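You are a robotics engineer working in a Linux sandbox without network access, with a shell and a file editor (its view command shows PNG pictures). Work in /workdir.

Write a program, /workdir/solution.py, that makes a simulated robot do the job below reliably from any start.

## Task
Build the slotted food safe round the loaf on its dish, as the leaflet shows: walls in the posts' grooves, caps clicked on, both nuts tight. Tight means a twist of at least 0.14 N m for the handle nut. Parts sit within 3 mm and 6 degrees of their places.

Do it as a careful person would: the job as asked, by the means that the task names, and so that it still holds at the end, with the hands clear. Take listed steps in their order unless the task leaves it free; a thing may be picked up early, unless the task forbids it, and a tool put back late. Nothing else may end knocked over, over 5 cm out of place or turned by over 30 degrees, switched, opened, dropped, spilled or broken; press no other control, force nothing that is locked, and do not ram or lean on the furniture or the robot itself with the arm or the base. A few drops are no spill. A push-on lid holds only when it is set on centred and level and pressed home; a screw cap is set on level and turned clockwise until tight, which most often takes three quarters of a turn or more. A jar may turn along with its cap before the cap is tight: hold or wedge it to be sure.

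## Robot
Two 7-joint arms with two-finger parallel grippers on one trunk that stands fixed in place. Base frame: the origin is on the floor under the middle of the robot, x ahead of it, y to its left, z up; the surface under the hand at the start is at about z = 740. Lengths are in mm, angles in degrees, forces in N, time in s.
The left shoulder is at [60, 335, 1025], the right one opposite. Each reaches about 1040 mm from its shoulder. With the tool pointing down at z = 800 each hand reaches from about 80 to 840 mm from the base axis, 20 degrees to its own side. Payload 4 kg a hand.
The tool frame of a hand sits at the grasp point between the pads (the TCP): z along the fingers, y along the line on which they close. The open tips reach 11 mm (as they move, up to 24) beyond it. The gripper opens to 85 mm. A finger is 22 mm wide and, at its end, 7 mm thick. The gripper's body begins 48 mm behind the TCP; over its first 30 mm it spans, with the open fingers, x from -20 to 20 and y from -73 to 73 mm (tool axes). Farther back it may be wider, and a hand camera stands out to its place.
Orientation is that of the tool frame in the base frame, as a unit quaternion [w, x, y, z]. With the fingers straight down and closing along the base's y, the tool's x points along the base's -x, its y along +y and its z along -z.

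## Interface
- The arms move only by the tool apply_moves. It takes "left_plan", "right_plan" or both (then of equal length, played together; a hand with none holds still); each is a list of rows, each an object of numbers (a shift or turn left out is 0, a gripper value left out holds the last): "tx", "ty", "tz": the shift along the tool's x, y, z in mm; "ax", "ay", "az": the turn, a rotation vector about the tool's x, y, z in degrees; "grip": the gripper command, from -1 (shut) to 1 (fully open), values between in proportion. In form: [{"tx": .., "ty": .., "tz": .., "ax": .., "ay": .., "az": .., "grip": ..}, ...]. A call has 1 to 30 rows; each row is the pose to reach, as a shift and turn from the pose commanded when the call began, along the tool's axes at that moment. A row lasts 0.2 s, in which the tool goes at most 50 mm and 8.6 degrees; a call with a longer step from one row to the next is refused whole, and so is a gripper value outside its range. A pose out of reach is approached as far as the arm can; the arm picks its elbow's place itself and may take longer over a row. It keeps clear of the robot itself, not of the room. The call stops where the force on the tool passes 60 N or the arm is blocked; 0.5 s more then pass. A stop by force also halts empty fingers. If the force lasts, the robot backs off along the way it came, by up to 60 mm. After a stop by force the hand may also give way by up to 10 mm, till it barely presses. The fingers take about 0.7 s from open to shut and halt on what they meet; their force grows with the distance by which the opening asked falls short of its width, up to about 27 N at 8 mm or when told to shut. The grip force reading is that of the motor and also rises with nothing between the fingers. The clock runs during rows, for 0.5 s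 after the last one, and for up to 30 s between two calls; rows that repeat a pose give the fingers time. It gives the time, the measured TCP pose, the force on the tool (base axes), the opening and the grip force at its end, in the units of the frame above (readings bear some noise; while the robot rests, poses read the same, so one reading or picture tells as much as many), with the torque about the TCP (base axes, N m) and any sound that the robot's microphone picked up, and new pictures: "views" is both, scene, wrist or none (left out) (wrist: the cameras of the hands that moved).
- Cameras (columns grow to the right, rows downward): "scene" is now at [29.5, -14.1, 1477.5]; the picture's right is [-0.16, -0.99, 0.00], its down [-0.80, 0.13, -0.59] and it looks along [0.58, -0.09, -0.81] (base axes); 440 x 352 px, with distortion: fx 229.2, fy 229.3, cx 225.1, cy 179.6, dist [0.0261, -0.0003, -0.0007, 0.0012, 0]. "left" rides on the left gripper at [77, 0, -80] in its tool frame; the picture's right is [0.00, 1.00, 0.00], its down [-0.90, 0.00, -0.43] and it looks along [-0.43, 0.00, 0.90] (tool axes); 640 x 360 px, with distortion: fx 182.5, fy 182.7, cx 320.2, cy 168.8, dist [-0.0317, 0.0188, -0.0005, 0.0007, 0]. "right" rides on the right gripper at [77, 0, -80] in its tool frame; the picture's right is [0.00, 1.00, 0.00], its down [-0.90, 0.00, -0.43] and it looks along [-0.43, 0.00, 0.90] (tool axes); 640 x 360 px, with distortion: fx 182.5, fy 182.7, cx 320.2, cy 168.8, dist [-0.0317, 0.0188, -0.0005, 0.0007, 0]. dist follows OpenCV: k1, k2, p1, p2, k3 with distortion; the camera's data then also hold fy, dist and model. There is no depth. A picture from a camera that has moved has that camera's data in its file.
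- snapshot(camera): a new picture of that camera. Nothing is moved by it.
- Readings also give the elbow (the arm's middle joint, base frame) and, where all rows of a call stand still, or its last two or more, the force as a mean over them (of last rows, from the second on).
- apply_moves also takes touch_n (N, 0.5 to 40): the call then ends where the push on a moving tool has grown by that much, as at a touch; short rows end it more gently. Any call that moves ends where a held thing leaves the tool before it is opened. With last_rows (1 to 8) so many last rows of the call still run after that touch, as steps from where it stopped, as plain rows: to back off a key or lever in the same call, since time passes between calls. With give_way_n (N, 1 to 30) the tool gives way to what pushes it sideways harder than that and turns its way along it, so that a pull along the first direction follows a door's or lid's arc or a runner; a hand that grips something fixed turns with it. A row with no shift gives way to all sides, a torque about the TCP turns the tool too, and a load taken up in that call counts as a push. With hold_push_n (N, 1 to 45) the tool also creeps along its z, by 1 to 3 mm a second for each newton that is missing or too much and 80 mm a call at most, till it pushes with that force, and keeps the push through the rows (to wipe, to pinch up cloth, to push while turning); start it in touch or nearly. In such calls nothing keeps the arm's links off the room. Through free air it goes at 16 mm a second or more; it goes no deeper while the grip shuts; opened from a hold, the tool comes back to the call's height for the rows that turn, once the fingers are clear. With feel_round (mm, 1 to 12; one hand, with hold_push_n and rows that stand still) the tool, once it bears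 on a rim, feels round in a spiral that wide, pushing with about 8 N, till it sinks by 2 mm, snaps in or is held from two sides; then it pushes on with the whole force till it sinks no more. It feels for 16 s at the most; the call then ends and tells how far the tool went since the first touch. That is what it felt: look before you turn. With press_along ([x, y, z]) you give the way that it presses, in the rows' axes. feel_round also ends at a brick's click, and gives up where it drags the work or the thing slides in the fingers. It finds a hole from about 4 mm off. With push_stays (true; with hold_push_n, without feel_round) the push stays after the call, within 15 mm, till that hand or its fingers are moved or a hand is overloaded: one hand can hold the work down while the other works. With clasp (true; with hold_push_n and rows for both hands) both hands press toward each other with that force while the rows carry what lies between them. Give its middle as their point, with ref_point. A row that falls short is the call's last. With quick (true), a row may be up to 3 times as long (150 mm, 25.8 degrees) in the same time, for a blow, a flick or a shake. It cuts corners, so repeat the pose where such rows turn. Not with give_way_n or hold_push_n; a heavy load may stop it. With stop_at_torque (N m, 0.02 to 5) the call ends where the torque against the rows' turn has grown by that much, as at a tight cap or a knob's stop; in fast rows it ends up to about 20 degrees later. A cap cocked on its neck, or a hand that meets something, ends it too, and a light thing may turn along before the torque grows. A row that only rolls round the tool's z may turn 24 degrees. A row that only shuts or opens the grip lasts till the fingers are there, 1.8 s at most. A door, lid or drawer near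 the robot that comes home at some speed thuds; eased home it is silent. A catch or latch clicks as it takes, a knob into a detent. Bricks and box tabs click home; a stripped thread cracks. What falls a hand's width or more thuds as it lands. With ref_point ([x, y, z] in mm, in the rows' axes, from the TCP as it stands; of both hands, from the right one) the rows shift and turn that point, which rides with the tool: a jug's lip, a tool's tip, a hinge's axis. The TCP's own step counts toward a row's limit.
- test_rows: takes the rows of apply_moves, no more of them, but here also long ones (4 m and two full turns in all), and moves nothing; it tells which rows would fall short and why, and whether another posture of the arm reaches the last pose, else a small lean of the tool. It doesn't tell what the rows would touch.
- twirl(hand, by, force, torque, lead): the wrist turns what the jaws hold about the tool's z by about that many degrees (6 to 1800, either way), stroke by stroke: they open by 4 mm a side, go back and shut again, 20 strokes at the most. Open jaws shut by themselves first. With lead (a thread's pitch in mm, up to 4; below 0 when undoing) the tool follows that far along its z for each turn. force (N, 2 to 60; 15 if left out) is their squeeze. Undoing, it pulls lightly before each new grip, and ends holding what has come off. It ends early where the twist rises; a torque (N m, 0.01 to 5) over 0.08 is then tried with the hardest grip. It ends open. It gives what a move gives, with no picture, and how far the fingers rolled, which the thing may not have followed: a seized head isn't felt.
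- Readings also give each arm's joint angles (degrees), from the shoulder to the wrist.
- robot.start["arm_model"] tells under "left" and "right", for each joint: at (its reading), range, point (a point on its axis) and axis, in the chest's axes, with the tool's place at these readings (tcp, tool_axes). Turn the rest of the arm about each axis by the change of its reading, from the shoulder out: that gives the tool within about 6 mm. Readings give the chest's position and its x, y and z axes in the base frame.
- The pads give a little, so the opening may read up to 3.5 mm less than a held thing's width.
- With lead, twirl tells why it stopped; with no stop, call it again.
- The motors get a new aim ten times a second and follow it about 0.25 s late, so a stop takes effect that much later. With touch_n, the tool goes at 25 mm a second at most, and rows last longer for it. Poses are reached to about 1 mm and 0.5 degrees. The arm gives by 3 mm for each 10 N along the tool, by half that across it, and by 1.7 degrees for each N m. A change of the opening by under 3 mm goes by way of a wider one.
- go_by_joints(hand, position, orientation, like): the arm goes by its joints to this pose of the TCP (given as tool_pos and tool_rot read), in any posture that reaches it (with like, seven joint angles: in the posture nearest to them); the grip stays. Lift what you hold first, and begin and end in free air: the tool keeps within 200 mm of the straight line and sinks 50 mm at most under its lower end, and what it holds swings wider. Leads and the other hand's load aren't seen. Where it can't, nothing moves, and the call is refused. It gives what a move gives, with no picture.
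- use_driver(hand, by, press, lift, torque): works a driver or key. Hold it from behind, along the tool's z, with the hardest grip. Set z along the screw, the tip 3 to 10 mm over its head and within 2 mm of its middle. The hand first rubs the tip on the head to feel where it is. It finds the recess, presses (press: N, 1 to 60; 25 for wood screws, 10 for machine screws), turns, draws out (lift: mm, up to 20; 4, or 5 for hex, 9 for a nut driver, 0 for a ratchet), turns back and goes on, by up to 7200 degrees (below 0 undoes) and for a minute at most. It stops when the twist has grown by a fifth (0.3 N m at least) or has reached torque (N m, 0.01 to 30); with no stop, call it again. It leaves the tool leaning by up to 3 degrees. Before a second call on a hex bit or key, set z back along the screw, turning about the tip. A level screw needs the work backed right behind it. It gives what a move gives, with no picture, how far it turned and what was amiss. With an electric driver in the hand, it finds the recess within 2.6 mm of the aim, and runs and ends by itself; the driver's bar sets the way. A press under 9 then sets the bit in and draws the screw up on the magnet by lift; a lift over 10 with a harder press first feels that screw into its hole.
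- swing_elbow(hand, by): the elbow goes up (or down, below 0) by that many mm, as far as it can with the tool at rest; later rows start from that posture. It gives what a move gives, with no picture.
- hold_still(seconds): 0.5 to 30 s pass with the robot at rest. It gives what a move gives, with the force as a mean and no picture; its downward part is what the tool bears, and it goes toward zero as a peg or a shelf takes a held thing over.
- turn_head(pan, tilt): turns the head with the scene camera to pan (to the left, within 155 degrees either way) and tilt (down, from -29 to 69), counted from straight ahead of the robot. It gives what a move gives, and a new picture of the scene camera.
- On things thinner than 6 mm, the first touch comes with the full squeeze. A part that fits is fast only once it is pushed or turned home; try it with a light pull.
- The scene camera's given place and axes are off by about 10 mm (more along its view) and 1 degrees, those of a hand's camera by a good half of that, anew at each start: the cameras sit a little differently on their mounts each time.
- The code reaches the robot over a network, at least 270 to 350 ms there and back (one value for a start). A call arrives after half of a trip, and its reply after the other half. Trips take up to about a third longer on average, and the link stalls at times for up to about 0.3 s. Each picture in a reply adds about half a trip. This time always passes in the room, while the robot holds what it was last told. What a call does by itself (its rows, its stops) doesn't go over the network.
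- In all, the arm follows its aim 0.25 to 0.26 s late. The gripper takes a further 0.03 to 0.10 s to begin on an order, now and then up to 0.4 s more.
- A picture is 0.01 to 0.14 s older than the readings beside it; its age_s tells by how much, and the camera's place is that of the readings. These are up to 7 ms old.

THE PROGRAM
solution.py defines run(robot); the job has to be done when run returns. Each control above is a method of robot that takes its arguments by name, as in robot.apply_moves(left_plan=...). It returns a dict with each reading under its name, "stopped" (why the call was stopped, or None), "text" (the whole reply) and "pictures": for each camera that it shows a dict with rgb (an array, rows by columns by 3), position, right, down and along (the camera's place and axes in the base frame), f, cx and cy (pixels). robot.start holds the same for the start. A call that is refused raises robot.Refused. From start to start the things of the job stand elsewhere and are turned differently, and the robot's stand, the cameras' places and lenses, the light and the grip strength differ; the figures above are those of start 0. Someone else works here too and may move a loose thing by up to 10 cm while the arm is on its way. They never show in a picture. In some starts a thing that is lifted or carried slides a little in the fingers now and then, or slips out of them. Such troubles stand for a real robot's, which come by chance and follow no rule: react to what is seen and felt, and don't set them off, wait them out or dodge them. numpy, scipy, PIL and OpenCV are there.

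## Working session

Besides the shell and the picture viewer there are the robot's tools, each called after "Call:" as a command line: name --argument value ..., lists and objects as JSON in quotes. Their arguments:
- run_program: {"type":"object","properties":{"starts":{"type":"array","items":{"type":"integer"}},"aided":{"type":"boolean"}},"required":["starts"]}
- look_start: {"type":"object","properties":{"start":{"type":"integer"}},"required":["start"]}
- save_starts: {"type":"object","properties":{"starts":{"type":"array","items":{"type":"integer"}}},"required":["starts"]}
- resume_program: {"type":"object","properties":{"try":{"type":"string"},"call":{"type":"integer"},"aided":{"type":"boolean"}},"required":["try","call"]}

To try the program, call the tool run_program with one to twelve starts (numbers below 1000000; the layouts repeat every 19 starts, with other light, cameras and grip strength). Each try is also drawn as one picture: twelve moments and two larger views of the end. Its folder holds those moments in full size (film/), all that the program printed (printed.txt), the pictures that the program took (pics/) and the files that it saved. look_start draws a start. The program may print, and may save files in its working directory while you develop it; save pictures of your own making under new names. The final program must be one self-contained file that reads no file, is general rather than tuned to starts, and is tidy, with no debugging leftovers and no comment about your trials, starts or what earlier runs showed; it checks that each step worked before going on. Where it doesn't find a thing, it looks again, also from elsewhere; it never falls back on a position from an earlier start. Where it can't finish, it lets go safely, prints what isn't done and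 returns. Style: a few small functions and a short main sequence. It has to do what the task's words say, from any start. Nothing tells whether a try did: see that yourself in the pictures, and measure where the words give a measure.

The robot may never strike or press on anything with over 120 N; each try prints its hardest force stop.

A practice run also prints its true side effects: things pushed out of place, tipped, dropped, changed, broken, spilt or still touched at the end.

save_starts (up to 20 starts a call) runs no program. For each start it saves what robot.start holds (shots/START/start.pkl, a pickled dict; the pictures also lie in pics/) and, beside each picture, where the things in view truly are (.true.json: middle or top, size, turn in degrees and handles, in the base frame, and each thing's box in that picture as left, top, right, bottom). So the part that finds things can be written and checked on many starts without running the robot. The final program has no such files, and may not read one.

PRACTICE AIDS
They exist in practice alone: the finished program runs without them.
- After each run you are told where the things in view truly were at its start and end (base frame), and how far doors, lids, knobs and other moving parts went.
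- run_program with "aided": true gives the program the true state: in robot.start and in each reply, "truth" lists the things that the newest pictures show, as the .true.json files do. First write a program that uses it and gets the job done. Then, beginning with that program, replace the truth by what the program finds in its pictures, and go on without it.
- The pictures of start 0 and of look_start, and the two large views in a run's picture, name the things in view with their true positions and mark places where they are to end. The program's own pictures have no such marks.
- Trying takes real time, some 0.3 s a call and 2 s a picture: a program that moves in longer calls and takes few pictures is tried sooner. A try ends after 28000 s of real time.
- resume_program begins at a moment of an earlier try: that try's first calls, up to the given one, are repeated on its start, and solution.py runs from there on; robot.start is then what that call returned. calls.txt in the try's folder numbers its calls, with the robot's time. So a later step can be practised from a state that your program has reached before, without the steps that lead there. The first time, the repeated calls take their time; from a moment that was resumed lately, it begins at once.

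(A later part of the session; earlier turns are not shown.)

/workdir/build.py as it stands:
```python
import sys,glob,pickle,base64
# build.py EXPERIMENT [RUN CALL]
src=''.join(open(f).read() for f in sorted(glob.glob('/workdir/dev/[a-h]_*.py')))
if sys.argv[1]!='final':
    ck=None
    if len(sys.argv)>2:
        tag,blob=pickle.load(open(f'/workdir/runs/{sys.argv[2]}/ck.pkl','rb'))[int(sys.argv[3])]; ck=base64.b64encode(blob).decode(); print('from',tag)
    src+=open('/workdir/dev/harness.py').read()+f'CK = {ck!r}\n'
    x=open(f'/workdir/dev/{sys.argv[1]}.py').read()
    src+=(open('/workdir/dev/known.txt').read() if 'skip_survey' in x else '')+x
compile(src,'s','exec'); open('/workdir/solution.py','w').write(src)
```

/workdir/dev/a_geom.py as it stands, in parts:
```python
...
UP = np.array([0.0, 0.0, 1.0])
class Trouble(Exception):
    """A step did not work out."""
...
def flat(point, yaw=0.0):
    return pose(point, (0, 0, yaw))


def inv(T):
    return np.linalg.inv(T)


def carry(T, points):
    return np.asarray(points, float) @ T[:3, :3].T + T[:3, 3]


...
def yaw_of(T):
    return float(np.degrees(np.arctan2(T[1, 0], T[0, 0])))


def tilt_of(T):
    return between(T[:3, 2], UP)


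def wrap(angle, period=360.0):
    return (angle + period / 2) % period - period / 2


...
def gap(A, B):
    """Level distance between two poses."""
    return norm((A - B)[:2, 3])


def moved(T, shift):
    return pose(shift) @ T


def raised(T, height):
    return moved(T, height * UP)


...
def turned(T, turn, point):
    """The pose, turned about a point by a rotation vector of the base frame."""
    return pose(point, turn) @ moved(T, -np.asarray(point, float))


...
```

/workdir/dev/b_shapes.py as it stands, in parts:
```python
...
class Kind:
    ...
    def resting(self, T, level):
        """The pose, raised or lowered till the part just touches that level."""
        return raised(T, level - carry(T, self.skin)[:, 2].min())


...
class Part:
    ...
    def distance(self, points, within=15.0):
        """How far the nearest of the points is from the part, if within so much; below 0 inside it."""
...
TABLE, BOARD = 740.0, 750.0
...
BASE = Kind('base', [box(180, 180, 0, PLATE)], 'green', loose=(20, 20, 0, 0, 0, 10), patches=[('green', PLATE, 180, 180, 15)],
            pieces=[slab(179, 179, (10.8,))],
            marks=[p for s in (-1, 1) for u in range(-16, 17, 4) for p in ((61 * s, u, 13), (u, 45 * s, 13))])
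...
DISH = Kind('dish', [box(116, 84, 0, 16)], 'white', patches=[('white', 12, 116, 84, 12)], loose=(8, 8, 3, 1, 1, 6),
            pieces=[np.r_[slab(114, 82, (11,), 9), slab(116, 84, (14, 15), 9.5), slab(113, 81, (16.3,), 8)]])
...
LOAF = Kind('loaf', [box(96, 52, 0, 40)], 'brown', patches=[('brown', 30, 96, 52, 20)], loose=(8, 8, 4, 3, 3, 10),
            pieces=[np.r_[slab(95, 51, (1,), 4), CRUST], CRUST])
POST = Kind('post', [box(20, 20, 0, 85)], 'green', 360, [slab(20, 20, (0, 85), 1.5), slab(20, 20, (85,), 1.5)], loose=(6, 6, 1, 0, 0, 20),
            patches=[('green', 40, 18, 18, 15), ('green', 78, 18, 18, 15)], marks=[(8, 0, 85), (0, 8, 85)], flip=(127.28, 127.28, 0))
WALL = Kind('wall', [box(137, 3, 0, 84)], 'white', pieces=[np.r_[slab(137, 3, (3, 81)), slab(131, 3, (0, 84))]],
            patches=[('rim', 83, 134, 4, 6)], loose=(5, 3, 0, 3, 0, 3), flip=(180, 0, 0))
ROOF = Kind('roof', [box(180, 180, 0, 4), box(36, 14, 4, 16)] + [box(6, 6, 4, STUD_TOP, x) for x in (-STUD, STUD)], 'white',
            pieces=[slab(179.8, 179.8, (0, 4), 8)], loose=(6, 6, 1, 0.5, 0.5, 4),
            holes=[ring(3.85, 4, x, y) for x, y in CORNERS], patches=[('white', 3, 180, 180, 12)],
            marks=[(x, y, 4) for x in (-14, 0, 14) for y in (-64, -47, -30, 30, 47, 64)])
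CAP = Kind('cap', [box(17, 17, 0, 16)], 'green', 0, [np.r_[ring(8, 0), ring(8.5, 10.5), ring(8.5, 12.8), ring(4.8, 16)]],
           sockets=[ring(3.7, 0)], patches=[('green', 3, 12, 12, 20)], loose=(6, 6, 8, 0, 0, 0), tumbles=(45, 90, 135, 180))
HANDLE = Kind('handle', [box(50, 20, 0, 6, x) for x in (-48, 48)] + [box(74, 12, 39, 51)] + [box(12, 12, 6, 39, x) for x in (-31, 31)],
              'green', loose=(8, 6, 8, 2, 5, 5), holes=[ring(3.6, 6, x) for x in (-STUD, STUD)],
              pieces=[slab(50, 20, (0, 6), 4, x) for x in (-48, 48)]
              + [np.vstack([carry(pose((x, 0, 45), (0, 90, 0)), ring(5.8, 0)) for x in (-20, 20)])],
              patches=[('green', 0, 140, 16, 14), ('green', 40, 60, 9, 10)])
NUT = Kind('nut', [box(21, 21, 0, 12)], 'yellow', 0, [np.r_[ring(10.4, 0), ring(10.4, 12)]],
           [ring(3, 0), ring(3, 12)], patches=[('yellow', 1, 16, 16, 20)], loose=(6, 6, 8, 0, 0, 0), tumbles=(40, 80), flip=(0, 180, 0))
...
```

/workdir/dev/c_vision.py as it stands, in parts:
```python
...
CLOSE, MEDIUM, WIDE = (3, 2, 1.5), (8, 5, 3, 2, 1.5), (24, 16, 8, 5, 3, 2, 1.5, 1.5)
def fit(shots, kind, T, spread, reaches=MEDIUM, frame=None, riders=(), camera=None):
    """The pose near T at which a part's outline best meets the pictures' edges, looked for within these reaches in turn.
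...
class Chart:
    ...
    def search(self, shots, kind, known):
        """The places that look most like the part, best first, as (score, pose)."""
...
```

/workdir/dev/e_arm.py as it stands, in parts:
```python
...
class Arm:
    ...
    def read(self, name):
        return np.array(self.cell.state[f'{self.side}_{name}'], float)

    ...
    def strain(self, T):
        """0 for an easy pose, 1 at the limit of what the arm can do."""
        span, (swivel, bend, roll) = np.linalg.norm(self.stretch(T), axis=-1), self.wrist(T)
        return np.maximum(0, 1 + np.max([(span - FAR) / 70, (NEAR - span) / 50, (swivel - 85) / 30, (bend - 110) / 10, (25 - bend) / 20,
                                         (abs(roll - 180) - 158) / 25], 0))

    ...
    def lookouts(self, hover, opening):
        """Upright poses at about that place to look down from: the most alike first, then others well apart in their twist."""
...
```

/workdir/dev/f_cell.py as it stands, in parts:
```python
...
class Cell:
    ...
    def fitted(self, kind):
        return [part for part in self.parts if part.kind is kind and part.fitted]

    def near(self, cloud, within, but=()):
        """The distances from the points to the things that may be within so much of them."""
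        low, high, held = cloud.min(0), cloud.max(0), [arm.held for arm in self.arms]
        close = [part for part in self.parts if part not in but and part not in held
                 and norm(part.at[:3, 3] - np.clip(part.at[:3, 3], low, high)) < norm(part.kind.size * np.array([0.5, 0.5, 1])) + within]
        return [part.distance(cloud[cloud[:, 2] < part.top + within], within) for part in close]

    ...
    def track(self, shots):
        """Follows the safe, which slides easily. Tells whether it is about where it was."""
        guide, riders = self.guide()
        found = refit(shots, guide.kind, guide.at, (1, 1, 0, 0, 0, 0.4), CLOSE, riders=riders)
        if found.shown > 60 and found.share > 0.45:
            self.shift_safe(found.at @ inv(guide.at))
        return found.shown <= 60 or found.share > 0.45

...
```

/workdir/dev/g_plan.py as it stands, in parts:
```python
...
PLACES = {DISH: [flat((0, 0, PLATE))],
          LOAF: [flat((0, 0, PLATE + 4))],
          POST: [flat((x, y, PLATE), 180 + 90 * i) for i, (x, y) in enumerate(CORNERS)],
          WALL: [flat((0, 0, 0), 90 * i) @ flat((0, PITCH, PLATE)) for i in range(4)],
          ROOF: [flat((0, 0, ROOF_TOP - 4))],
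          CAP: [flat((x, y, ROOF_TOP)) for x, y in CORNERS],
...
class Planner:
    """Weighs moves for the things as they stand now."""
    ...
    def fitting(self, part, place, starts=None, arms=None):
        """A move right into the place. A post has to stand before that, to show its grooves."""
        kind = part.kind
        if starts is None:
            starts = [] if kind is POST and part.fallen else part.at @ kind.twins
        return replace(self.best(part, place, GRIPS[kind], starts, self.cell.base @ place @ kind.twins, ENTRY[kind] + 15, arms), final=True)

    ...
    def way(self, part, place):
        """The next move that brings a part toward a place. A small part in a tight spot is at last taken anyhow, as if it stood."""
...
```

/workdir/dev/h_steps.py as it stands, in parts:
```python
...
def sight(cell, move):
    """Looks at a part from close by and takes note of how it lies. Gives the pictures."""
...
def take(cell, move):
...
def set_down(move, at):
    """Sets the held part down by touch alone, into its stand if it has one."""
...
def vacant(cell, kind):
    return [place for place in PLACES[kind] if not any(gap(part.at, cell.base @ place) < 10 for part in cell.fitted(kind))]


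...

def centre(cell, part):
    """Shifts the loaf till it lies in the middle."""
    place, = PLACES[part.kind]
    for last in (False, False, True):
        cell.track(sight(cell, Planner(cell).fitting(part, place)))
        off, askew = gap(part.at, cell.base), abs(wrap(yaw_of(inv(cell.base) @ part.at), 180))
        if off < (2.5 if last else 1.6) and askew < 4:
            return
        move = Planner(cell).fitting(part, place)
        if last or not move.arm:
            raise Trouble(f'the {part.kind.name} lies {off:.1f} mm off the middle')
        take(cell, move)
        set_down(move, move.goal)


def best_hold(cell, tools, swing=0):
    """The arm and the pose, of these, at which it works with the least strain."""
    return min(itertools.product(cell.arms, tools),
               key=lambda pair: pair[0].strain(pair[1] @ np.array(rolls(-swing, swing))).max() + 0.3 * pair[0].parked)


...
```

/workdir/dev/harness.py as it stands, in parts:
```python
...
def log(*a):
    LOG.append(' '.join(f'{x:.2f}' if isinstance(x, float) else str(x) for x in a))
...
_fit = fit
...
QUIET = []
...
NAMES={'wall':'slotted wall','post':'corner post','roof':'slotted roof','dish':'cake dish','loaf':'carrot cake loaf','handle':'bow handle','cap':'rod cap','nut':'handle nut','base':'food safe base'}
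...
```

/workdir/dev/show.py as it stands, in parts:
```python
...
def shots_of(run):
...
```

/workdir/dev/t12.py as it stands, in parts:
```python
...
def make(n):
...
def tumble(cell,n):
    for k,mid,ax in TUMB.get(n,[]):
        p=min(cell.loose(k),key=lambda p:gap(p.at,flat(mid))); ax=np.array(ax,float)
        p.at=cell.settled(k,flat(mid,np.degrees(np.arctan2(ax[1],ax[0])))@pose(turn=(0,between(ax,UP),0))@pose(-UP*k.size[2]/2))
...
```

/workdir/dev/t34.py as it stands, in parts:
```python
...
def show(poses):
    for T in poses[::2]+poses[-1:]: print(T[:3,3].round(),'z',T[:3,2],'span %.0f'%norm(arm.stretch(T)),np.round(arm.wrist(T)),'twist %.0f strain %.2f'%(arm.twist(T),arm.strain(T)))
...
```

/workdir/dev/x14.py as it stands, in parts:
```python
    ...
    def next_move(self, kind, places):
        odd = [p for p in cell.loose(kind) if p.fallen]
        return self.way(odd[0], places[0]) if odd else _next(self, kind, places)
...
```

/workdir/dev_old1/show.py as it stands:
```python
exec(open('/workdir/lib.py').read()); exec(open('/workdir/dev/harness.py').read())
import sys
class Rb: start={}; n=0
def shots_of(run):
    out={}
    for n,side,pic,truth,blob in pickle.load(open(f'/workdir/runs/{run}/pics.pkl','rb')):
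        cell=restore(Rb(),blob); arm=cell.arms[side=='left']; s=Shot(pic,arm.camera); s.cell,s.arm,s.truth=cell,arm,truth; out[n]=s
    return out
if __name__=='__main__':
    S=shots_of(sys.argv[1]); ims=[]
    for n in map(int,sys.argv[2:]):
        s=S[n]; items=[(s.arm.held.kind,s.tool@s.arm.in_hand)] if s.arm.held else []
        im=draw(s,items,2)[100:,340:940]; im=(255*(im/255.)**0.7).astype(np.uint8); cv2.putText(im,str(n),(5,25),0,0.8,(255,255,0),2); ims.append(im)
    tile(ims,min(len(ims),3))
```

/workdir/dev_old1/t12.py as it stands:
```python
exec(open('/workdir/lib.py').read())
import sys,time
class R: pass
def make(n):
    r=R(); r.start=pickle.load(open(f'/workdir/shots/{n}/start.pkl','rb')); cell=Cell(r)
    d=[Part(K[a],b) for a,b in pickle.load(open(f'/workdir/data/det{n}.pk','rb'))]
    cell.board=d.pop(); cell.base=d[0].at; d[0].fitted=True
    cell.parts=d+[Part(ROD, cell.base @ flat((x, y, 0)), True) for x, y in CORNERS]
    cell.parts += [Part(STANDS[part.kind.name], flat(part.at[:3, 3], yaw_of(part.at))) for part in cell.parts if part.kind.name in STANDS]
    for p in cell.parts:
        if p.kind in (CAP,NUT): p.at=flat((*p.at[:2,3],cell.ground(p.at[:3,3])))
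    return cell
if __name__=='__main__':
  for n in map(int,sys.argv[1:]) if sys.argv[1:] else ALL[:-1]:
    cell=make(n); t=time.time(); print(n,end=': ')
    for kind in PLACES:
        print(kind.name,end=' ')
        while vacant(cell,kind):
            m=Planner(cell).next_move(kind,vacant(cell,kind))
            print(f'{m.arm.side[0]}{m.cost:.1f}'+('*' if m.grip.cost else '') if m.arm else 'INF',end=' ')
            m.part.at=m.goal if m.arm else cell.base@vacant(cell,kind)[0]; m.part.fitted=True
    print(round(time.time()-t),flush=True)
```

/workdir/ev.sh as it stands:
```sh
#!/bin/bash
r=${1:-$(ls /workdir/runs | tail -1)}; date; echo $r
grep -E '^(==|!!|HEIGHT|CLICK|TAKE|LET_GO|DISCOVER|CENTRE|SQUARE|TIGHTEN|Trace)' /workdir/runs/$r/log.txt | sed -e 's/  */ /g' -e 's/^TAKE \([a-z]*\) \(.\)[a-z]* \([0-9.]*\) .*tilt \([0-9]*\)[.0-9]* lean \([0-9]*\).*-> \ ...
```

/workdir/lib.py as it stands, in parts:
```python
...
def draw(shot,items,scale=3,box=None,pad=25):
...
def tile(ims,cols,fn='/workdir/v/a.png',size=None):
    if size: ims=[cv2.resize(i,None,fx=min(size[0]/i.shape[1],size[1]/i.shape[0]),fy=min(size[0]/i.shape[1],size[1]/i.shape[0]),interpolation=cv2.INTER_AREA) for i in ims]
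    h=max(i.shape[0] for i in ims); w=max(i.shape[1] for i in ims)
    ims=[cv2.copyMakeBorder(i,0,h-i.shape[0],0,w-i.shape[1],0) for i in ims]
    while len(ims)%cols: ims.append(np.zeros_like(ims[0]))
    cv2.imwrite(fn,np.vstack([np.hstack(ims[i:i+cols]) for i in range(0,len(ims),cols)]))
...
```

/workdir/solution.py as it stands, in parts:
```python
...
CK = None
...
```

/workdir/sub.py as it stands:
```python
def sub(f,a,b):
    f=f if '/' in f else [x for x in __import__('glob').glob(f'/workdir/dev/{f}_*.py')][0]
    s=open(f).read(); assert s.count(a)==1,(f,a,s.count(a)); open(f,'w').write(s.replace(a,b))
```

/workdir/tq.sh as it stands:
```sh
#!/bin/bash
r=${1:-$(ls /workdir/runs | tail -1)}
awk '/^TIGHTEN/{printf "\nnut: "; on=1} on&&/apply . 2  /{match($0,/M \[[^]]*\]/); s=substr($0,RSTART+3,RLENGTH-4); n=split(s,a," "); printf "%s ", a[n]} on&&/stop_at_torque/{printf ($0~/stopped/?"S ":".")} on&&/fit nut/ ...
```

View /workdir/v/a.png

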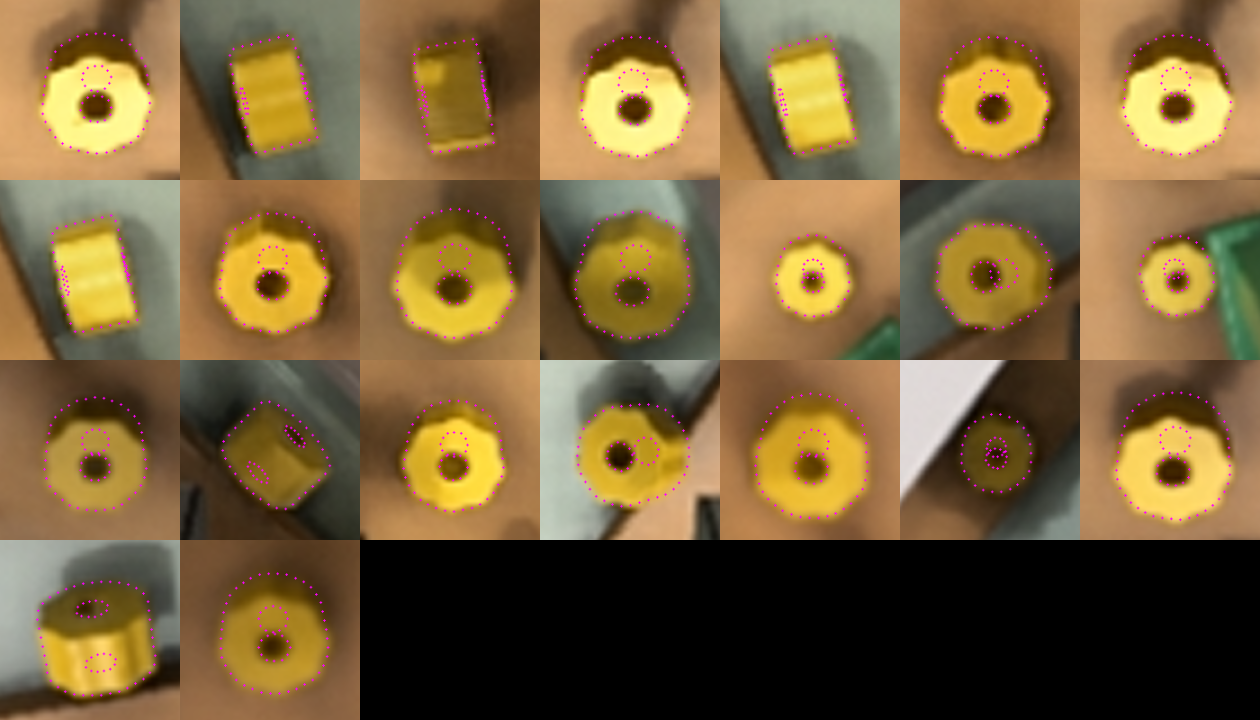

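```bash
cd /workdir && cat > dev/t49.py <<'EOF'
exec(open('/workdir/dev/t12.py').read().split("if __name__")[0])
rng=np.random.default_rng(int(sys.argv[1])); t0=time.time(); N=0
while time.time()-t0<170:
    n=int(rng.choice([0,1,2,3,4,5,6,7,8,9,10,11,12,32,14,15,16,17,18])); cell=make(n); tumble(cell,n); N+=1
    for a in cell.arms: a.shoulder=a.shoulder+rng.normal(0,3,3)*(1,1,.2)
    for p in [p for p in cell.parts if p.kind in (DISH,LOAF,ROOF,HANDLE,CAP,NUT)]:
        if rng.random()<.4 and not p.fallen:
            for _ in range(20):
                a=rng.random()*6.28; T=moved(p.at,np.r_[np.cos(a),np.sin(a),0]*rng.uniform(30,100)); pts=carry(T,p.kind.skin)
                on=[cell.board.distance(np.array([[x,y,BOARD-5]]))<0 for x,y,_ in pts[::7]]
                if all(on) and min(cell.near(carry(p.kind.resting(T,BOARD),p.kind.skin),15,[p])+[15])>8: p.at=p.kind.resting(T,BOARD); break
    for kind in PLACES:
        k=0
        while vacant(cell,kind):
            m=Planner(cell).next_move(kind,vacant(cell,kind)); m=Planner(cell).way(m.part,m.place); k+=1
            if not m.arm: print(n,'INF',kind.name,m.part.at[:3,3].round(),'yaw %.0f'%yaw_of(m.part.at),[(q.kind.name,round(q.distance(carry(m.part.at,kind.skin),60))) for q in cell.parts if q is not m.part and q.distance(carry(m.part.at,kind.skin),60)<40],flush=True)
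            else:
                st=m.arm.lookouts(raised(m.start@m.grip.tool,45),m.grip.gape)
                if len(st)<2 or max(m.arm.strain(T) for T in st)>1.01 or max(gap(T,m.start) for T in st)>130: print(n,'LOOK',kind.name,len(st),[(round(gap(T,m.start)),round(T[2,3])) for T in st[:3]],flush=True)
            if m.arm and not m.final and k<8:
                g=m.goal; m.part.at=flat((*g[:2,3],BOARD),yaw_of(g)) if tilt_of(g)<30 else kind.resting(turned(g,g[:3,1]*(90-tilt_of(g))*np.sign(np.cross(UP,g[:3,2])@g[:3,1]),g[:3,3]),BOARD); continue
            if k>=8: print(n,'LOOP',kind.name)
            m.part.at=m.goal if m.arm and k<8 else cell.base@vacant(cell,kind)[0]; m.part.fitted=True
print('cases',N)
EOF
(OMP_NUM_THREADS=1 python3 dev/t49.py 1 > /tmp/f1.txt 2>&1 & OMP_NUM_THREADS=1 python3 dev/t49.py 2 > /tmp/f2.txt 2>&1; wait); cat /tmp/f1.txt /tmp/f2.txt | cut -c1-200
```

```text
cases 16
cases 19
```

```bash
cd /workdir && python3 build.py x5
```

```text
(no output)
```

Call:
run_program --starts '[170,136]'

```text
start 170: the program ran to its end; ended at 1062 s after 386 calls; force stops 0; side effects: none; picture: runs/038_start170/film.png
truly, at the start (base frame, mm): cake dish middle [297.0, -290.0, 758.0], turned -70.0 degrees; carrot cake loaf middle [245.0, -439.0, 770.0], turned -99.0 degrees; corner post middle [287.0, -20.0, 792.0], turned -90.0 degrees; corner post middle [287.0, -78.0, 792.0], turned -180.0 degrees; corner post middle [287.0, -136.0, 792.0], turned 90.0 degrees; corner post middle [287.0, -194.0, 792.0], turned 0.0 degrees; slotted wall middle [269.0, 220.0, 792.0], turned -90.0 degrees; slotted wall middle [314.0, 220.0, 792.0], turned -90.0 degrees; slotted wall middle [359.0, 220.0, 792.0], turned -90.0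 degrees; slotted wall middle [404.0, 220.0, 792.0], turned -90.0 degrees; slotted roof middle [487.0, -355.0, 761.0], turned -87.0 degrees; bow handle middle [493.0, 150.0, 776.0], turned -65.0 degrees; rod cap middle [561.0, 49.0, 758.0], turned -80.0 degrees; rod cap middle [472.0, -4.0, 758.0], turned -42.0 degrees; rod cap middle [299.0, 70.0, 758.0], turned -136.0 degrees; rod cap middle [257.0, 97.0, 758.0], turned -103.0 degrees
truly, at the end (base frame, mm): cake dish middle [470.0, -120.0, 770.0], turned -90.0 degrees; carrot cake loaf middle [469.0, -120.0, 786.0], turned 90.0 degrees; corner post middle [395.0, -45.0, 804.0], turned -90.0 degrees; corner post middle [546.0, -47.0, 804.0], turned 179.0 degrees; corner post middle [544.0, -197.0, 804.0], turned 90.0 degrees; corner post middle [394.0, -196.0, 804.0], turned -1.0 degrees; slotted wall middle [470.0, -45.0, 804.0], turned 179.0 degrees; slotted wall middle [546.0, -122.0, 804.0], turned -91.0 degrees; slotted wall middle [470.0, -196.0, 804.0], turned 180.0 degrees; slotted wall middle [395.0, -120.0, 804.0], turned 90.0 degrees; slotted roof middle [470.0, -121.0, 858.0], turned -91.0 degrees; bow handle middle [469.0, -121.0, 877.0], turned -91.0 degrees; rod cap middle [545.0, -46.0, 859.0], turned -81.0 degrees; rod cap middle [394.0, -196.0, 859.0], turned -42.0 degrees; rod cap middle [395.0, -46.0, 859.0], turned -135.0 degrees; rod cap middle [544.0, -196.0, 859.0], turned -101.0 degrees

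start 136: the program ran to its end; ended at 1058 s after 384 calls; force stops 0; side effects: none; picture: runs/038_start136/film.png
truly, at the start (base frame, mm): cake dish middle [315.0, -296.0, 758.0], turned -173.0 degrees; carrot cake loaf middle [377.0, -519.0, 768.0], turned -170.0 degrees; corner post middle [337.0, 30.0, 792.0], turned -90.0 degrees; corner post middle [337.0, -28.0, 792.0], turned -180.0 degrees; corner post middle [337.0, -86.0, 792.0], turned 90.0 degrees; corner post middle [337.0, -144.0, 792.0], turned 0.0 degrees; slotted wall middle [319.0, 270.0, 792.0], turned -90.0 degrees; slotted wall middle [364.0, 270.0, 792.0], turned -90.0 degrees; slotted wall middle [409.0, 270.0, 792.0], turned -90.0 degrees; slotted wall middle [454.0, 270.0, 792.0], turned -90.0 degrees; slotted roof middle [537.0, -305.0, 761.0], turned -87.0 degrees; bow handle middle [499.0, 366.0, 773.0], turned -85.0 degrees; rod cap middle [632.0, 180.0, 758.0], turned 2.0 degrees; rod cap middle [561.0, 245.0, 758.0], turned 5.0 degrees; rod cap middle [414.0, 46.0, 758.0], turned 152.0 degrees; rod cap middle [349.0, 96.0, 758.0], turned -135.0 degrees
truly, at the end (base frame, mm): cake dish middle [521.0, -71.0, 770.0], turned -91.0 degrees; carrot cake loaf middle [520.0, -68.0, 786.0], turned -91.0 degrees; corner post middle [447.0, 8.0, 804.0], turned -90.0 degrees; corner post middle [594.0, -146.0, 804.0], turned 89.0 degrees; corner post middle [444.0, -142.0, 804.0], turned -1.0 degrees; slotted wall middle [595.0, -70.0, 804.0], turned -91.0 degrees; slotted wall middle [518.0, -144.0, 804.0], turned -1.0 degrees; slotted wall middle [522.0, 7.0, 804.0], turned -1.0 degrees; slotted wall middle [445.0, -67.0, 804.0], turned -91.0 degrees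; slotted roof middle [521.0, -68.0, 858.0], turned -91.0 degrees; bow handle middle [521.0, -69.0, 877.0], turned -91.0 degrees; rod cap middle [444.0, -142.0, 859.0], turned 46.0 degrees; rod cap middle [597.0, 4.0, 859.0], turned 4.0 degrees; rod cap middle [447.0, 7.0, 859.0], turned 134.0 degrees; rod cap middle [594.0, -146.0, 859.0], turned -135.0 degrees; handle nut middle [519.0, -130.0, 863.0], turned 89.0 degrees
```

```bash
cd /workdir && for r in 038_start170 038_start136; do ./ev.sh $r; ./tq.sh $r; done; python3 -c "
import cv2,numpy as np,glob
ims=[]
for r in ('038_start170','038_start136'):
    fs=sorted(glob.glob(f'/workdir/runs/{r}/pics/*_[lr]*.png')); ims.append(cv2.imread(fs[-1])[::-1,::-1])
    ims.append(cv2.resize(cv2.imread(f'/workdir/runs/{r}/film.png')[600:,70:570],(450,360)))
cv2.imwrite('/workdir/v/a.png',np.vstack([np.hstack(ims[:2]),np.hstack(ims[2:])]))"; sed -n '/^TAKE dish/,/CK .* centre/p' runs/038_start136/log.txt | grep -E 'fit|HEIGHT|off|CENTRE|TAKE' | cut -c1-170
```

```text
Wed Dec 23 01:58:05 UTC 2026
038_start170
dish l c0.74 t0 l0>0  h-0.15 #44 w138
 loaf r c2.14 t0 l30>30  h-0.27 #67 w213
 CENTRE [ 0. 0. 16. 0. 0. 180.] #71 w223
 post r c0.39 t0 l10>10  h-0.56 #84 w275
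 post r c0.40 t0 l10>10  h-0.50 #97 w327
 post r c0.60 t0 l20>20  h-0.16 #112 w411
 post r c0.59 t0 l20>20  h0.36 #126 w467
 wall r c0.06 t2 l2>0  h2.89 #140 w542
 wall r c0.10 t2 l2>0  h-0.77 #154 w602
 wall r c0.00 t2 l2>0  h0.82 #167 w665
 wall r c0.37 t3 l10>10  h-1.40 #182 w741
 SQUARE [ 75. 75. 12. 0. 0. 180.] #184 w745
 SQUARE [-75. -75. 12. 0. 0. -0.] #187 w753
 SQUARE [ 75. -75. 12. 0. 0. 90.] #190 w760
 SQUARE [-75. 75. 12. -0. -0. -90.] #194 w776
 roof r c0.59 t0 l10>10  h0.50 #211 w830
 cap r c1.21 t0 l0>0  h-0.08 CLICK True #226 w894
 cap r c1.48 t0 l0>0  h-0.24 CLICK True #242 w961
 cap r c1.52 t0 l0>0  h-0.63 CLICK True #258 w1021
 cap r c2.04 t0 l12>12  h-0.92 CLICK True #274 w1075
 handle r c0.10 t0 l0>0  h-1.08 #289 w1128
 nut l c0.28 t0 l0>0  h-0.52 #307 w1193
 nut l c1.72 t37 l25>12  h0.54 #322 w1254
 TIGHTEN [ 62. -0. 113. 0. 0. 180.] #349 w1675
 TIGHTEN [-62. 0. 113. 0. 0. -0.] #385 w2015
 #386 w2019
 
nut: at [470.4 -60.  862.5] ..........S 0.14 0.14 0.13 0.17 0.22 0.18 0.22 0.01 at [471.2 -58.9 856.4] 
nut: at [ 469.7 -183.1  862.1] ..........S 0.12 0.17 0.19 0.18 0.18 0.24 0.14 0.12 0.08 0.06 0.11 0.09 0.13 0.22 0.01 at [ 468.6 -183.   856.5] 
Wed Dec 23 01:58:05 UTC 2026
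038_start136
dish l c0.50 t0 l0>0  h-1.92 #45 w142
 loaf r c0.72 t13 l13>0  h-0.51 #65 w208
 CENTRE [ -0. -0. 16. 0. 0. 180.] #69 w217
 post r c0.20 t0 l0>0  h-0.08 #82 w273
 post r c0.44 t0 l10>10  h1.26 #96 w331
 post r c0.44 t0 l10>10  h0.06 #109 w385
 post r c0.59 t0 l10>10  h0.19 #123 w445
 wall l c0.04 t2 l2>0  h1.46 #139 w531
 wall l c0.31 t2 l10>10  h-0.16 #153 w592
 wall r c0.21 t2 l10>10  h-0.58 #170 w670
 wall r c0.55 t2 l20>20  h0.17 #185 w739
 SQUARE [-75. 75. 12. -0. -0. -90.] #187 w745
 SQUARE [ 75. 75. 12. 0. 0. 180.] #189 w750
 SQUARE [ 75. -75. 12. 0. 0. 90.] #191 w755
 SQUARE [-75. -75. 12. 0. 0. -0.] #194 w763
 roof r c0.22 t0 l0>0  h0.25 #209 w810
 cap r c1.22 t0 l0>0  h-0.37 CLICK True #224 w870
 cap l c1.23 t0 l0>0  h0.34 CLICK True #242 w941
 cap l c1.27 t0 l0>0  h0.06 CLICK True #258 w1001
 cap r c2.04 t0 l12>12  h0.29 CLICK True #277 w1069
 handle l c0.19 t6 l6>0  h-1.49 #295 w1132
 nut l c0.30 t0 l0>0  h-0.27 #310 w1187
 nut r c1.71 t0 l0>0  h0.23 #328 w1255
 TIGHTEN [ 62. 0. 113. 0. 0. 0.] #359 w1683
 TIGHTEN [-62. 0. 113. 0. 0. -0.] #383 w1967
 #384 w1972
 
nut: at [521.5  -7.4 862.7] .........S 0.14 0.16 0.22 0.17 0.13 0.12 0.07 0.07 -0.09 0.18 0.25 -0.01 at [521.8  -7.6 856.7] 
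nut: at [ 518.6 -131.2  862.8] ..........S 0.19 0.19 0.29 0.31 -0.02 at [ 519.  -130.   857.2] 
TAKE dish left 0.50 grip 0.00 [ 315.2 -295.2  750. ] tilt 0.00 lean 0.00 ->  [ 0.  0. 12.  0.  0. -0.] lean 0.00
   fit dish share 0.25 190 shift [-0.  -0.7 -2.9] turn [-4.7 -0.   0. ] at [522.6 -69.2 873.4] yaw 90.03
   fit dish share 0.70 185 shift [-0.   1.6 -6.8] turn [-0.4 -0.   0. ] at [522.6 -66.9 869.4] yaw 90.03
   fit base share 0.97 159 shift [-0. -0. -0.] turn [0. 0. 0.] at [522.1 -69.4 750. ] yaw 90.09
   off [ 0.93 -0.4 ]
   fit dish share 0.85 185 shift [-0.  -0.1 -0.3] turn [ 0.1 -0.  -0. ] at [523.2 -70.  782.1] yaw 89.99
   fit dish share 0.85 185 shift [-0.  -0.1 -0.3] turn [ 0.1 -0.  -0. ] at [523.2 -70.  782.1] yaw 89.99
   fit base share 0.98 222 shift [0.3 0.1 0. ] turn [0.  0.  0.1] at [522.4 -69.3 750. ] yaw 90.15
   off [-0.04 -0.34]
HEIGHT -1.92 off [-0.24 -0.14]
   fit base share 0.97 239 shift [-0.2  0.1  0. ] turn [0. 0. 0.] at [522.2 -69.2 750. ] yaw 90.16
   fit dish share 0.95 185 shift [ 0.1 -0.6  1.1] turn [-0.2  0.1 -0.2] at [522.3 -69.8 763.1] yaw 90.01
   fit loaf share 0.74 568 shift [ 0.3 -0.9  0.4] turn [-2.   0.4 -0.5] at [ 376.7 -514.6  749.9] yaw 10.43
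TAKE loaf right 0.72 grip 0.00 [ 376.7 -514.6  748. ] tilt 13.33 lean 13.33 ->  [  0.  -0.  16.   0.   0. 180.] lean 0.00
   fit loaf share 0.59 357 shift [-0.  -0.7  0.5] turn [ 0.1 -0.   0. ] at [522.1 -70.1 877.3] yaw -90.04
   fit loaf share 0.61 355 shift [-0.  -0.9  0.4] turn [ 0.2 -0.   0. ] at [522.1 -70.3 877.2] yaw -90.04
   fit loaf share 0.61 354 shift [-0.  -0.8  0.5] turn [ 0.2 -0.   0. ] at [522.1 -70.2 877.3] yaw -90.04
   fit base share 0.90 200 shift [-0.6 -0.1 -0. ] turn [ 0.   0.  -0.1] at [521.6 -69.3 750. ] yaw 90.02
   off [-0.09  0.27]
   fit loaf share 0.52 355 shift [-0.  -0.5 -0.3] turn [ 0.1 -0.   0. ] at [521.4 -69.1 795.3] yaw -90.05
   fit loaf share 0.52 355 shift [-0.  -0.5 -0.3] turn [ 0.1 -0.   0. ] at [521.4 -69.1 795.3] yaw -90.05
   fit loaf share 0.51 353 shift [-0.  -0.6 -0.4] turn [ 0.1 -0.   0. ] at [521.4 -69.2 795.2] yaw -90.05
   fit base share 0.99 221 shift [ 0.2  0.2 -0. ] turn [ 0.  0. -0.] at [521.8 -69.1 750. ] yaw 89.99
   off [-0.12 -0.35]
HEIGHT -0.51 off [-0.42 -0.15]
   fit base share 0.96 221 shift [-0.  -0.2 -0. ] turn [ 0.  0. -0.] at [521.8 -69.4 750. ] yaw 89.98
   fit loaf share 0.84 286 shift [-0.2  0.7 -0.6] turn [-0.2 -0.1 -0.1] at [521.6 -68.7 765.4] yaw -90.11
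CENTRE [ -0.  -0.  16.   0.   0. 180.]
   fit loaf share 0.81 558 shift [-0.3  1.4 -0.1] turn [ 0.   0.1 -0.2] at [521.5 -68.  765.9] yaw -90.18
   fit base share 0.97 474 shift [ 0.4 -0.  -0. ] turn [0. 0. 0.] at [522.1 -69.4 750. ] yaw 90.00
```

View /workdir/v/a.png

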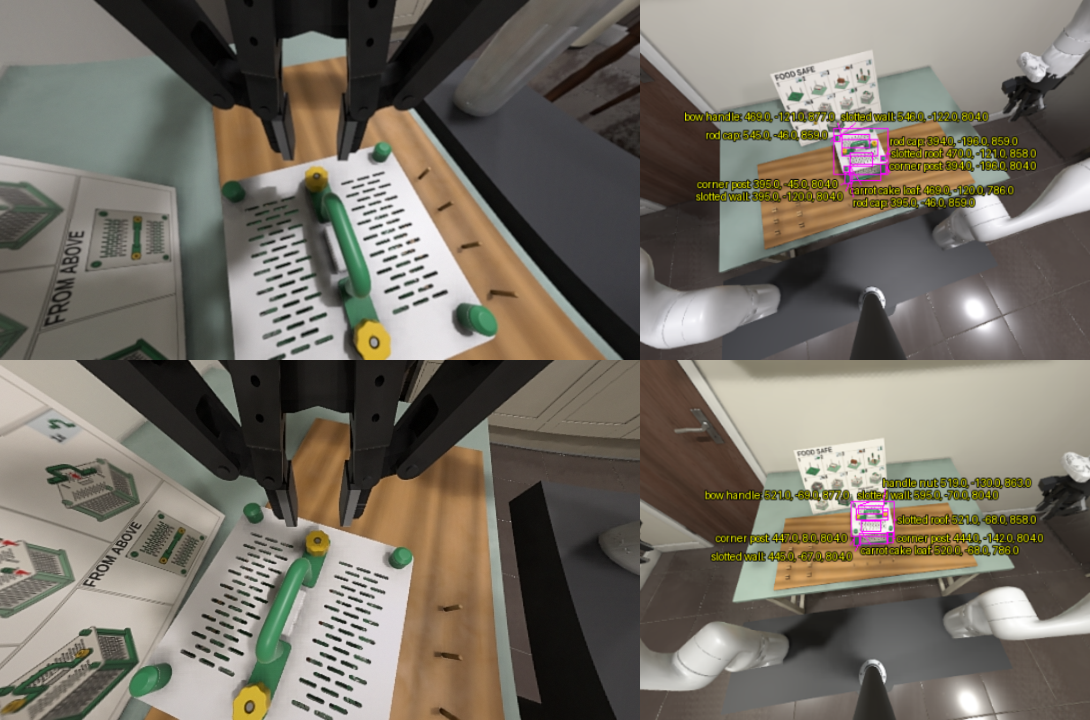

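```bash
cd /workdir && cat > dev/t50.py <<'EOF'
exec(open('/workdir/dev/show.py').read().split("if __name__")[0])
QUIET.append(1); ims=[]
for run in sorted(d.split('/')[-1] for d in glob.glob('/workdir/runs/03[3-8]*')):
    txt=open(f'/workdir/runs/{run}/log.txt').read()
    if 'CENTRE' not in txt: continue
    S=shots_of(run); print(run)
    seg=txt.split('CENTRE')[1].split('== CK')[0]; ns=[int(n) for n in re.findall(r'#(\d+) look',seg)][-2:]
    d=int(re.search(r'== CK (\d+) dish',txt)[1])
    def rel(shots,kinds):
        cell=shots[-1].cell; g=_fit(shots,BASE,cell.base,(1,1,0,0,0,.4),CLOSE,riders=[(p.kind,inv(cell.base)@p.at) for p in cell.fitted(POST)+cell.fitted(WALL)]); r=''
        for k in kinds:
            f=_fit(shots,k,cell.fitted(k)[0].at,(3,3,.3 if len(shots)<2 else 1,.3,.3,3),(5,3,2,1.5)); r+=f' {k.name} {(f.at-g.at)[:3,3].round(1)} s{f.share:.2f}/{f.shown}'
        return r
    print('  after dish',rel([S[d]],[DISH])); print('  centre',ns,rel([S[n] for n in ns],[DISH,LOAF]))
    p=[int(n) for n in re.findall(r'== CK (\d+) post',txt)]; print('  posts',rel([S[n] for n in p if n in S],[DISH,LOAF]))
    p=[int(n) for n in re.findall(r'== CK (\d+) square',txt)]; print('  square',rel([S[n] for n in p if n in S],[DISH,LOAF]))
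    if '136' in run or '139' in run:
        ims+=[draw(S[d],[],3)[200:,500:1400]]+[draw(S[n],[],3)[200:,500:1400] for n in ns]
tile(ims,3,size=(500,480))
EOF
OMP_NUM_THREADS=1 python3 dev/t50.py
```

```text
033_start154
  after dish  dish [ 1.3  1.1 11.9] s1.00/212
  centre [119, 121]  dish [ 0.7  1.2 11.3] s0.92/302 loaf [-0.7  0.1 16.7] s0.62/635
  posts  dish [ 1.1  1.1 12.2] s0.87/320 loaf [ 0.3 -0.7 15.9] s0.56/950
  square  dish [ 0.5  1.1 12.1] s0.63/426 loaf [-1.  -0.1 16.6] s0.67/968
034_start137
  after dish  dish [-0.4 -0.2 11.9] s0.98/203
  centre [63, 65]  dish [-0.7 -0.2 11.6] s0.86/265 loaf [-0.1  0.2 16.1] s0.79/599
  posts  dish [-1.1 -0.2 10.5] s0.92/458 loaf [-0.2  0.1 16.7] s0.63/1403
  square  dish [-1.4 -0.5 12.3] s0.66/417 loaf [-1.2  0.1 17.5] s0.67/927
035_start138
  after dish  dish [-1.   0.6 11.9] s1.00/186
  centre [67, 69]  dish [-1.4  0.3 10.1] s0.88/267 loaf [ 0.1  0.2 16.1] s0.71/604
  posts  dish [-2.  -1.9 10.7] s0.72/290 loaf [ 0.4 -0.5 16.3] s0.72/775
  square  dish [-1.4  0.7 12. ] s0.80/397 loaf [ 0.6  0.2 16.7] s0.75/903
036_start150
  after dish  dish [ 0.5  0.2 12. ] s0.96/192
  centre [69, 71]  dish [ 0.3  0.6 11.5] s0.84/269 loaf [ 0.4  0.7 17.1] s0.75/545
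  posts  dish [ 0.2  0.1 11.7] s0.94/324 loaf [ 1.2 -0.  17.6] s0.68/699
  square  dish [ 0.5  1.  11.6] s0.76/385 loaf [ 1.1  0.6 16.7] s0.78/879
037_start139
  after dish  dish [ 0.8  0.2 11.9] s1.00/201
  centre [68, 70]  dish [ 0.7  0.3 11. ] s0.75/254 loaf [-0.2 -0.9 16.3] s0.70/568
  posts  dish [ 0.2  0.9 11.5] s0.78/388 loaf [-0.2 -0.  15.8] s0.61/842
  square  dish [-0.   0.3 11.3] s0.71/413 loaf [-0.8 -0.7 16.4] s0.67/1068
038_start136
  after dish  dish [ 0.3 -1.1 12. ] s0.98/183
  centre [67, 69]  dish [ 0.  -1.6 11. ] s0.81/249 loaf [-0.6  1.4 15.9] s0.81/558
  posts  dish [ 0.1 -1.7 11.6] s0.72/384 loaf [-0.2  1.5 17.1] s0.79/800
  square  dish [ 0.1 -1.6 11.7] s0.82/409 loaf [-0.5  1.4 18.5] s0.78/1033
038_start170
  after dish  dish [-0.   1.  11.9] s0.99/199
  centre [69, 71]  dish [-0.2  1.2 12.6] s0.73/277 loaf [-0.6  0.8 16.6] s0.74/555
  posts  dish [-0.5  0.  11.4] s0.87/271 loaf [ 0.2 -0.4 16.8] s0.65/801
  square  dish [-0.9  0.7 11.9] s0.70/410 loaf [-1.8 -0.1 18.2] s0.81/1067
```

View /workdir/v/a.png

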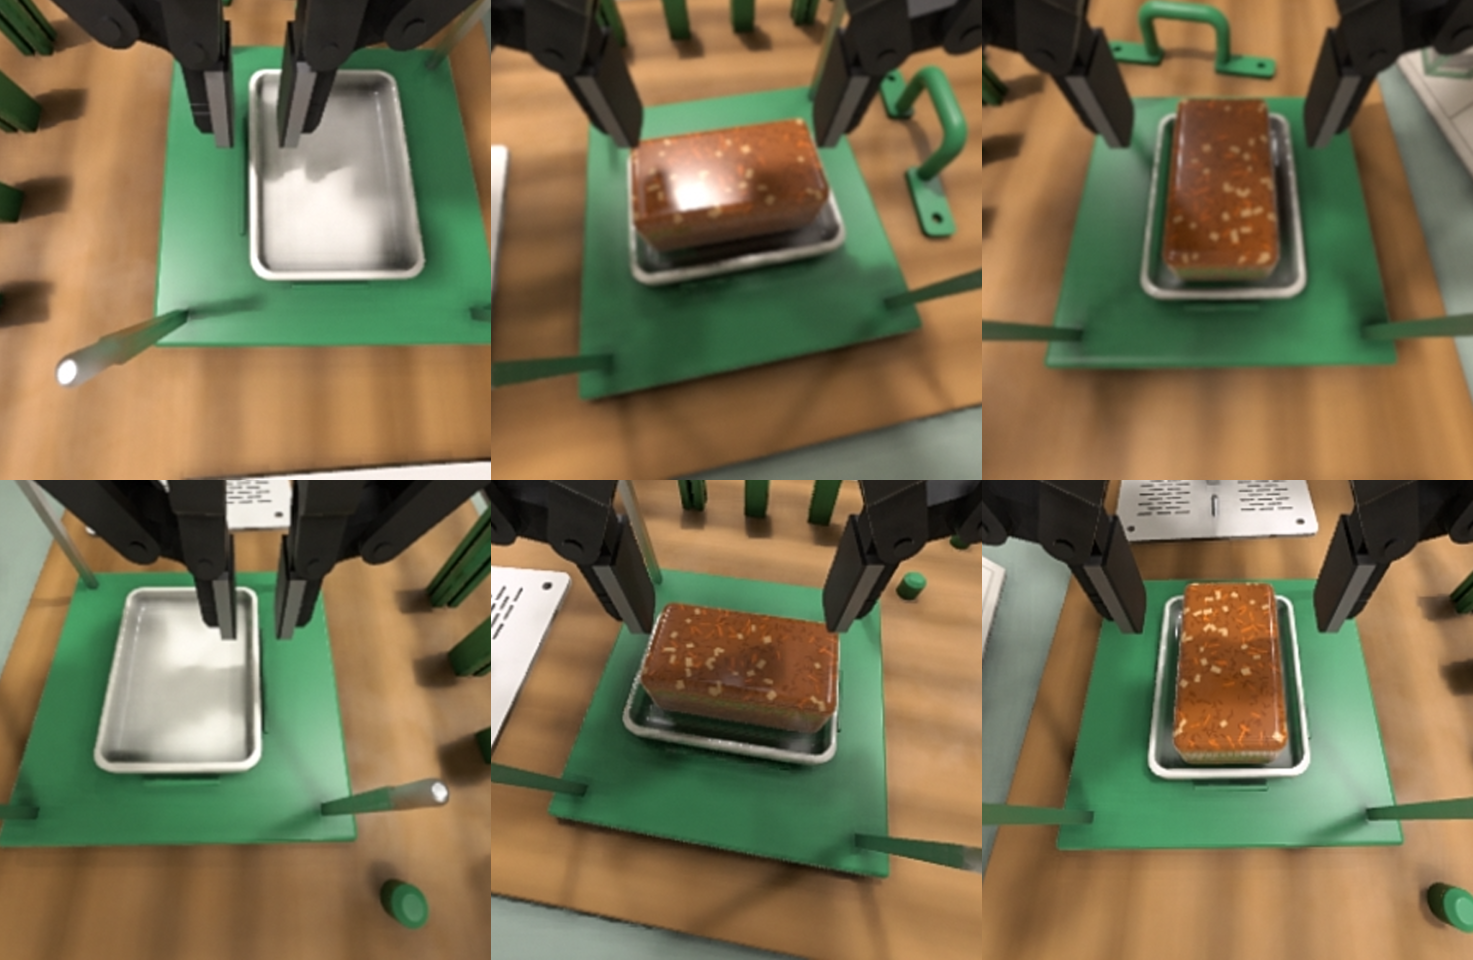

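```bash
cd /workdir && cat > /tmp/e.py <<'EOF'
from sub import sub
import re
s=open('/workdir/dev/h_steps.py').read()
old=s[s.index('def centre('):s.index('def best_hold')]
sub('h', old, '''def centre(cell, loaf):
    """Shifts the loaf till it lies in the middle of both the base and the dish, which has some play on the base."""
    (place,), (dish,) = PLACES[LOAF], cell.fitted(DISH)
    for last in (False, False, True):
        shots, seen = sight(cell, Planner(cell).fitting(loaf, place)), loaf.at
        cell.track(shots)
        loaf.at, dish.at = seen, fit(shots, DISH, dish.at, (2, 2, 0.3, 0, 0, 1), CLOSE).at
        off, askew = max(gap(seen, cell.base), gap(seen, dish.at)), abs(wrap(yaw_of(inv(cell.base) @ seen), 180))
        move = Planner(cell).fitting(loaf, moved(place, (*(inv(cell.base) @ dish.at)[:2, 3] / 2, 0)))
        if last or not move.arm or off < 1.8 and askew < 3:
            break
        take(cell, move)
        set_down(move, move.goal)
    if off > 3 or askew > 6:
        raise Trouble('the loaf does not lie in the middle')


''')
EOF
PYTHONPATH=/workdir python3 /tmp/e.py; cat dev/x8.py; grep -n 'CK' runs/038_start136/log.txt | head -4
cat > dev/x15.py <<'EOF'
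def experiment(cell):
    loaf, = cell.fitted(LOAF)
    centre(cell, loaf)
    log('TRUTH', [(t['name'], t['centre']) for t in cell.robot.truth if t['name'] in (NAMES['loaf'], NAMES['dish'], NAMES['base'])])
    for k in range(2):
        move = Planner(cell).fitting(loaf, moved(PLACES[LOAF][0], (3 - 6 * k, 2, 0)))
        take(cell, move); set_down(move, move.goal)
        centre(cell, loaf)
        log('TRUTH', [(t['name'], t['centre']) for t in cell.robot.truth if t['name'] in (NAMES['loaf'], NAMES['dish'], NAMES['base'])])
EOF
python3 build.py x15 038_start136 65
```

```text
ANCHOR = True
Cell.survey = lambda c: [arm.by_joints(arm.tool, arm.read('joint angles').tolist()) for arm in c.arms]
_build = build
def build(cell, kind):
    order = list(PLACES)
    if not any(cell.fitted(k) for k in order[order.index(kind) + 1:]): _build(cell, kind)
60:== CK 45 dish wall 142 cpu 17
97:== CK 65 loaf wall 208 cpu 19
106:== CK 69 centre wall 217 cpu 20
130:== CK 82 post wall 273 cpu 22
from loaf
```

Call:
resume_program --try "038_start136" --call 65 --aided true

```text
start 136: the program ran to its end; ended at 199 s after 20 calls; force stops 0; side effects: none; picture: runs/039_start136/film.png
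truly, at the start (base frame, mm): cake dish middle [315.0, -296.0, 758.0], turned -173.0 degrees; carrot cake loaf middle [377.0, -519.0, 768.0], turned -170.0 degrees; corner post middle [337.0, 30.0, 792.0], turned -90.0 degrees; corner post middle [337.0, -28.0, 792.0], turned -180.0 degrees; corner post middle [337.0, -86.0, 792.0], turned 90.0 degrees; corner post middle [337.0, -144.0, 792.0], turned 0.0 degrees; slotted wall middle [319.0, 270.0, 792.0], turned -90.0 degrees; slotted wall middle [364.0, 270.0, 792.0], turned -90.0 degrees; slotted wall middle [409.0, 270.0, 792.0], turned -90.0 degrees; slotted wall middle [454.0, 270.0, 792.0], turned -90.0 degrees; slotted roof middle [537.0, -305.0, 761.0], turned -87.0 degrees; bow handle middle [499.0, 366.0, 773.0], turned -85.0 degrees; rod cap middle [632.0, 180.0, 758.0], turned 2.0 degrees; rod cap middle [561.0, 245.0, 758.0], turned 5.0 degrees; rod cap middle [414.0, 46.0, 758.0], turned 152.0 degrees; rod cap middle [349.0, 96.0, 758.0], turned -135.0 degrees
truly, at the end (base frame, mm): cake dish middle [522.0, -71.0, 770.0], turned -90.0 degrees; carrot cake loaf middle [522.0, -69.0, 786.0], turned -90.0 degrees; corner post middle [337.0, 30.0, 792.0], turned -90.0 degrees; corner post middle [337.0, -28.0, 792.0], turned -180.0 degrees; corner post middle [337.0, -86.0, 792.0], turned 90.0 degrees; corner post middle [337.0, -144.0, 792.0], turned 0.0 degrees; slotted wall middle [319.0, 270.0, 792.0], turned -90.0 degrees; slotted wall middle [364.0, 270.0, 792.0], turned -90.0 degrees; slotted wall middle [409.0, 270.0, 792.0], turned -90.0 degrees; slotted wall middle [454.0, 270.0, 792.0], turned -90.0 degrees; slotted roof middle [537.0, -305.0, 761.0], turned -87.0 degrees; bow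 handle middle [499.0, 366.0, 773.0], turned -85.0 degrees; rod cap middle [632.0, 180.0, 758.0], turned 2.0 degrees; rod cap middle [561.0, 245.0, 758.0], turned 5.0 degrees; rod cap middle [414.0, 46.0, 758.0], turned 152.0 degrees; rod cap middle [349.0, 96.0, 758.0], turned -135.0 degrees
EXC Trouble('the loaf slipped out of the fingers')
```

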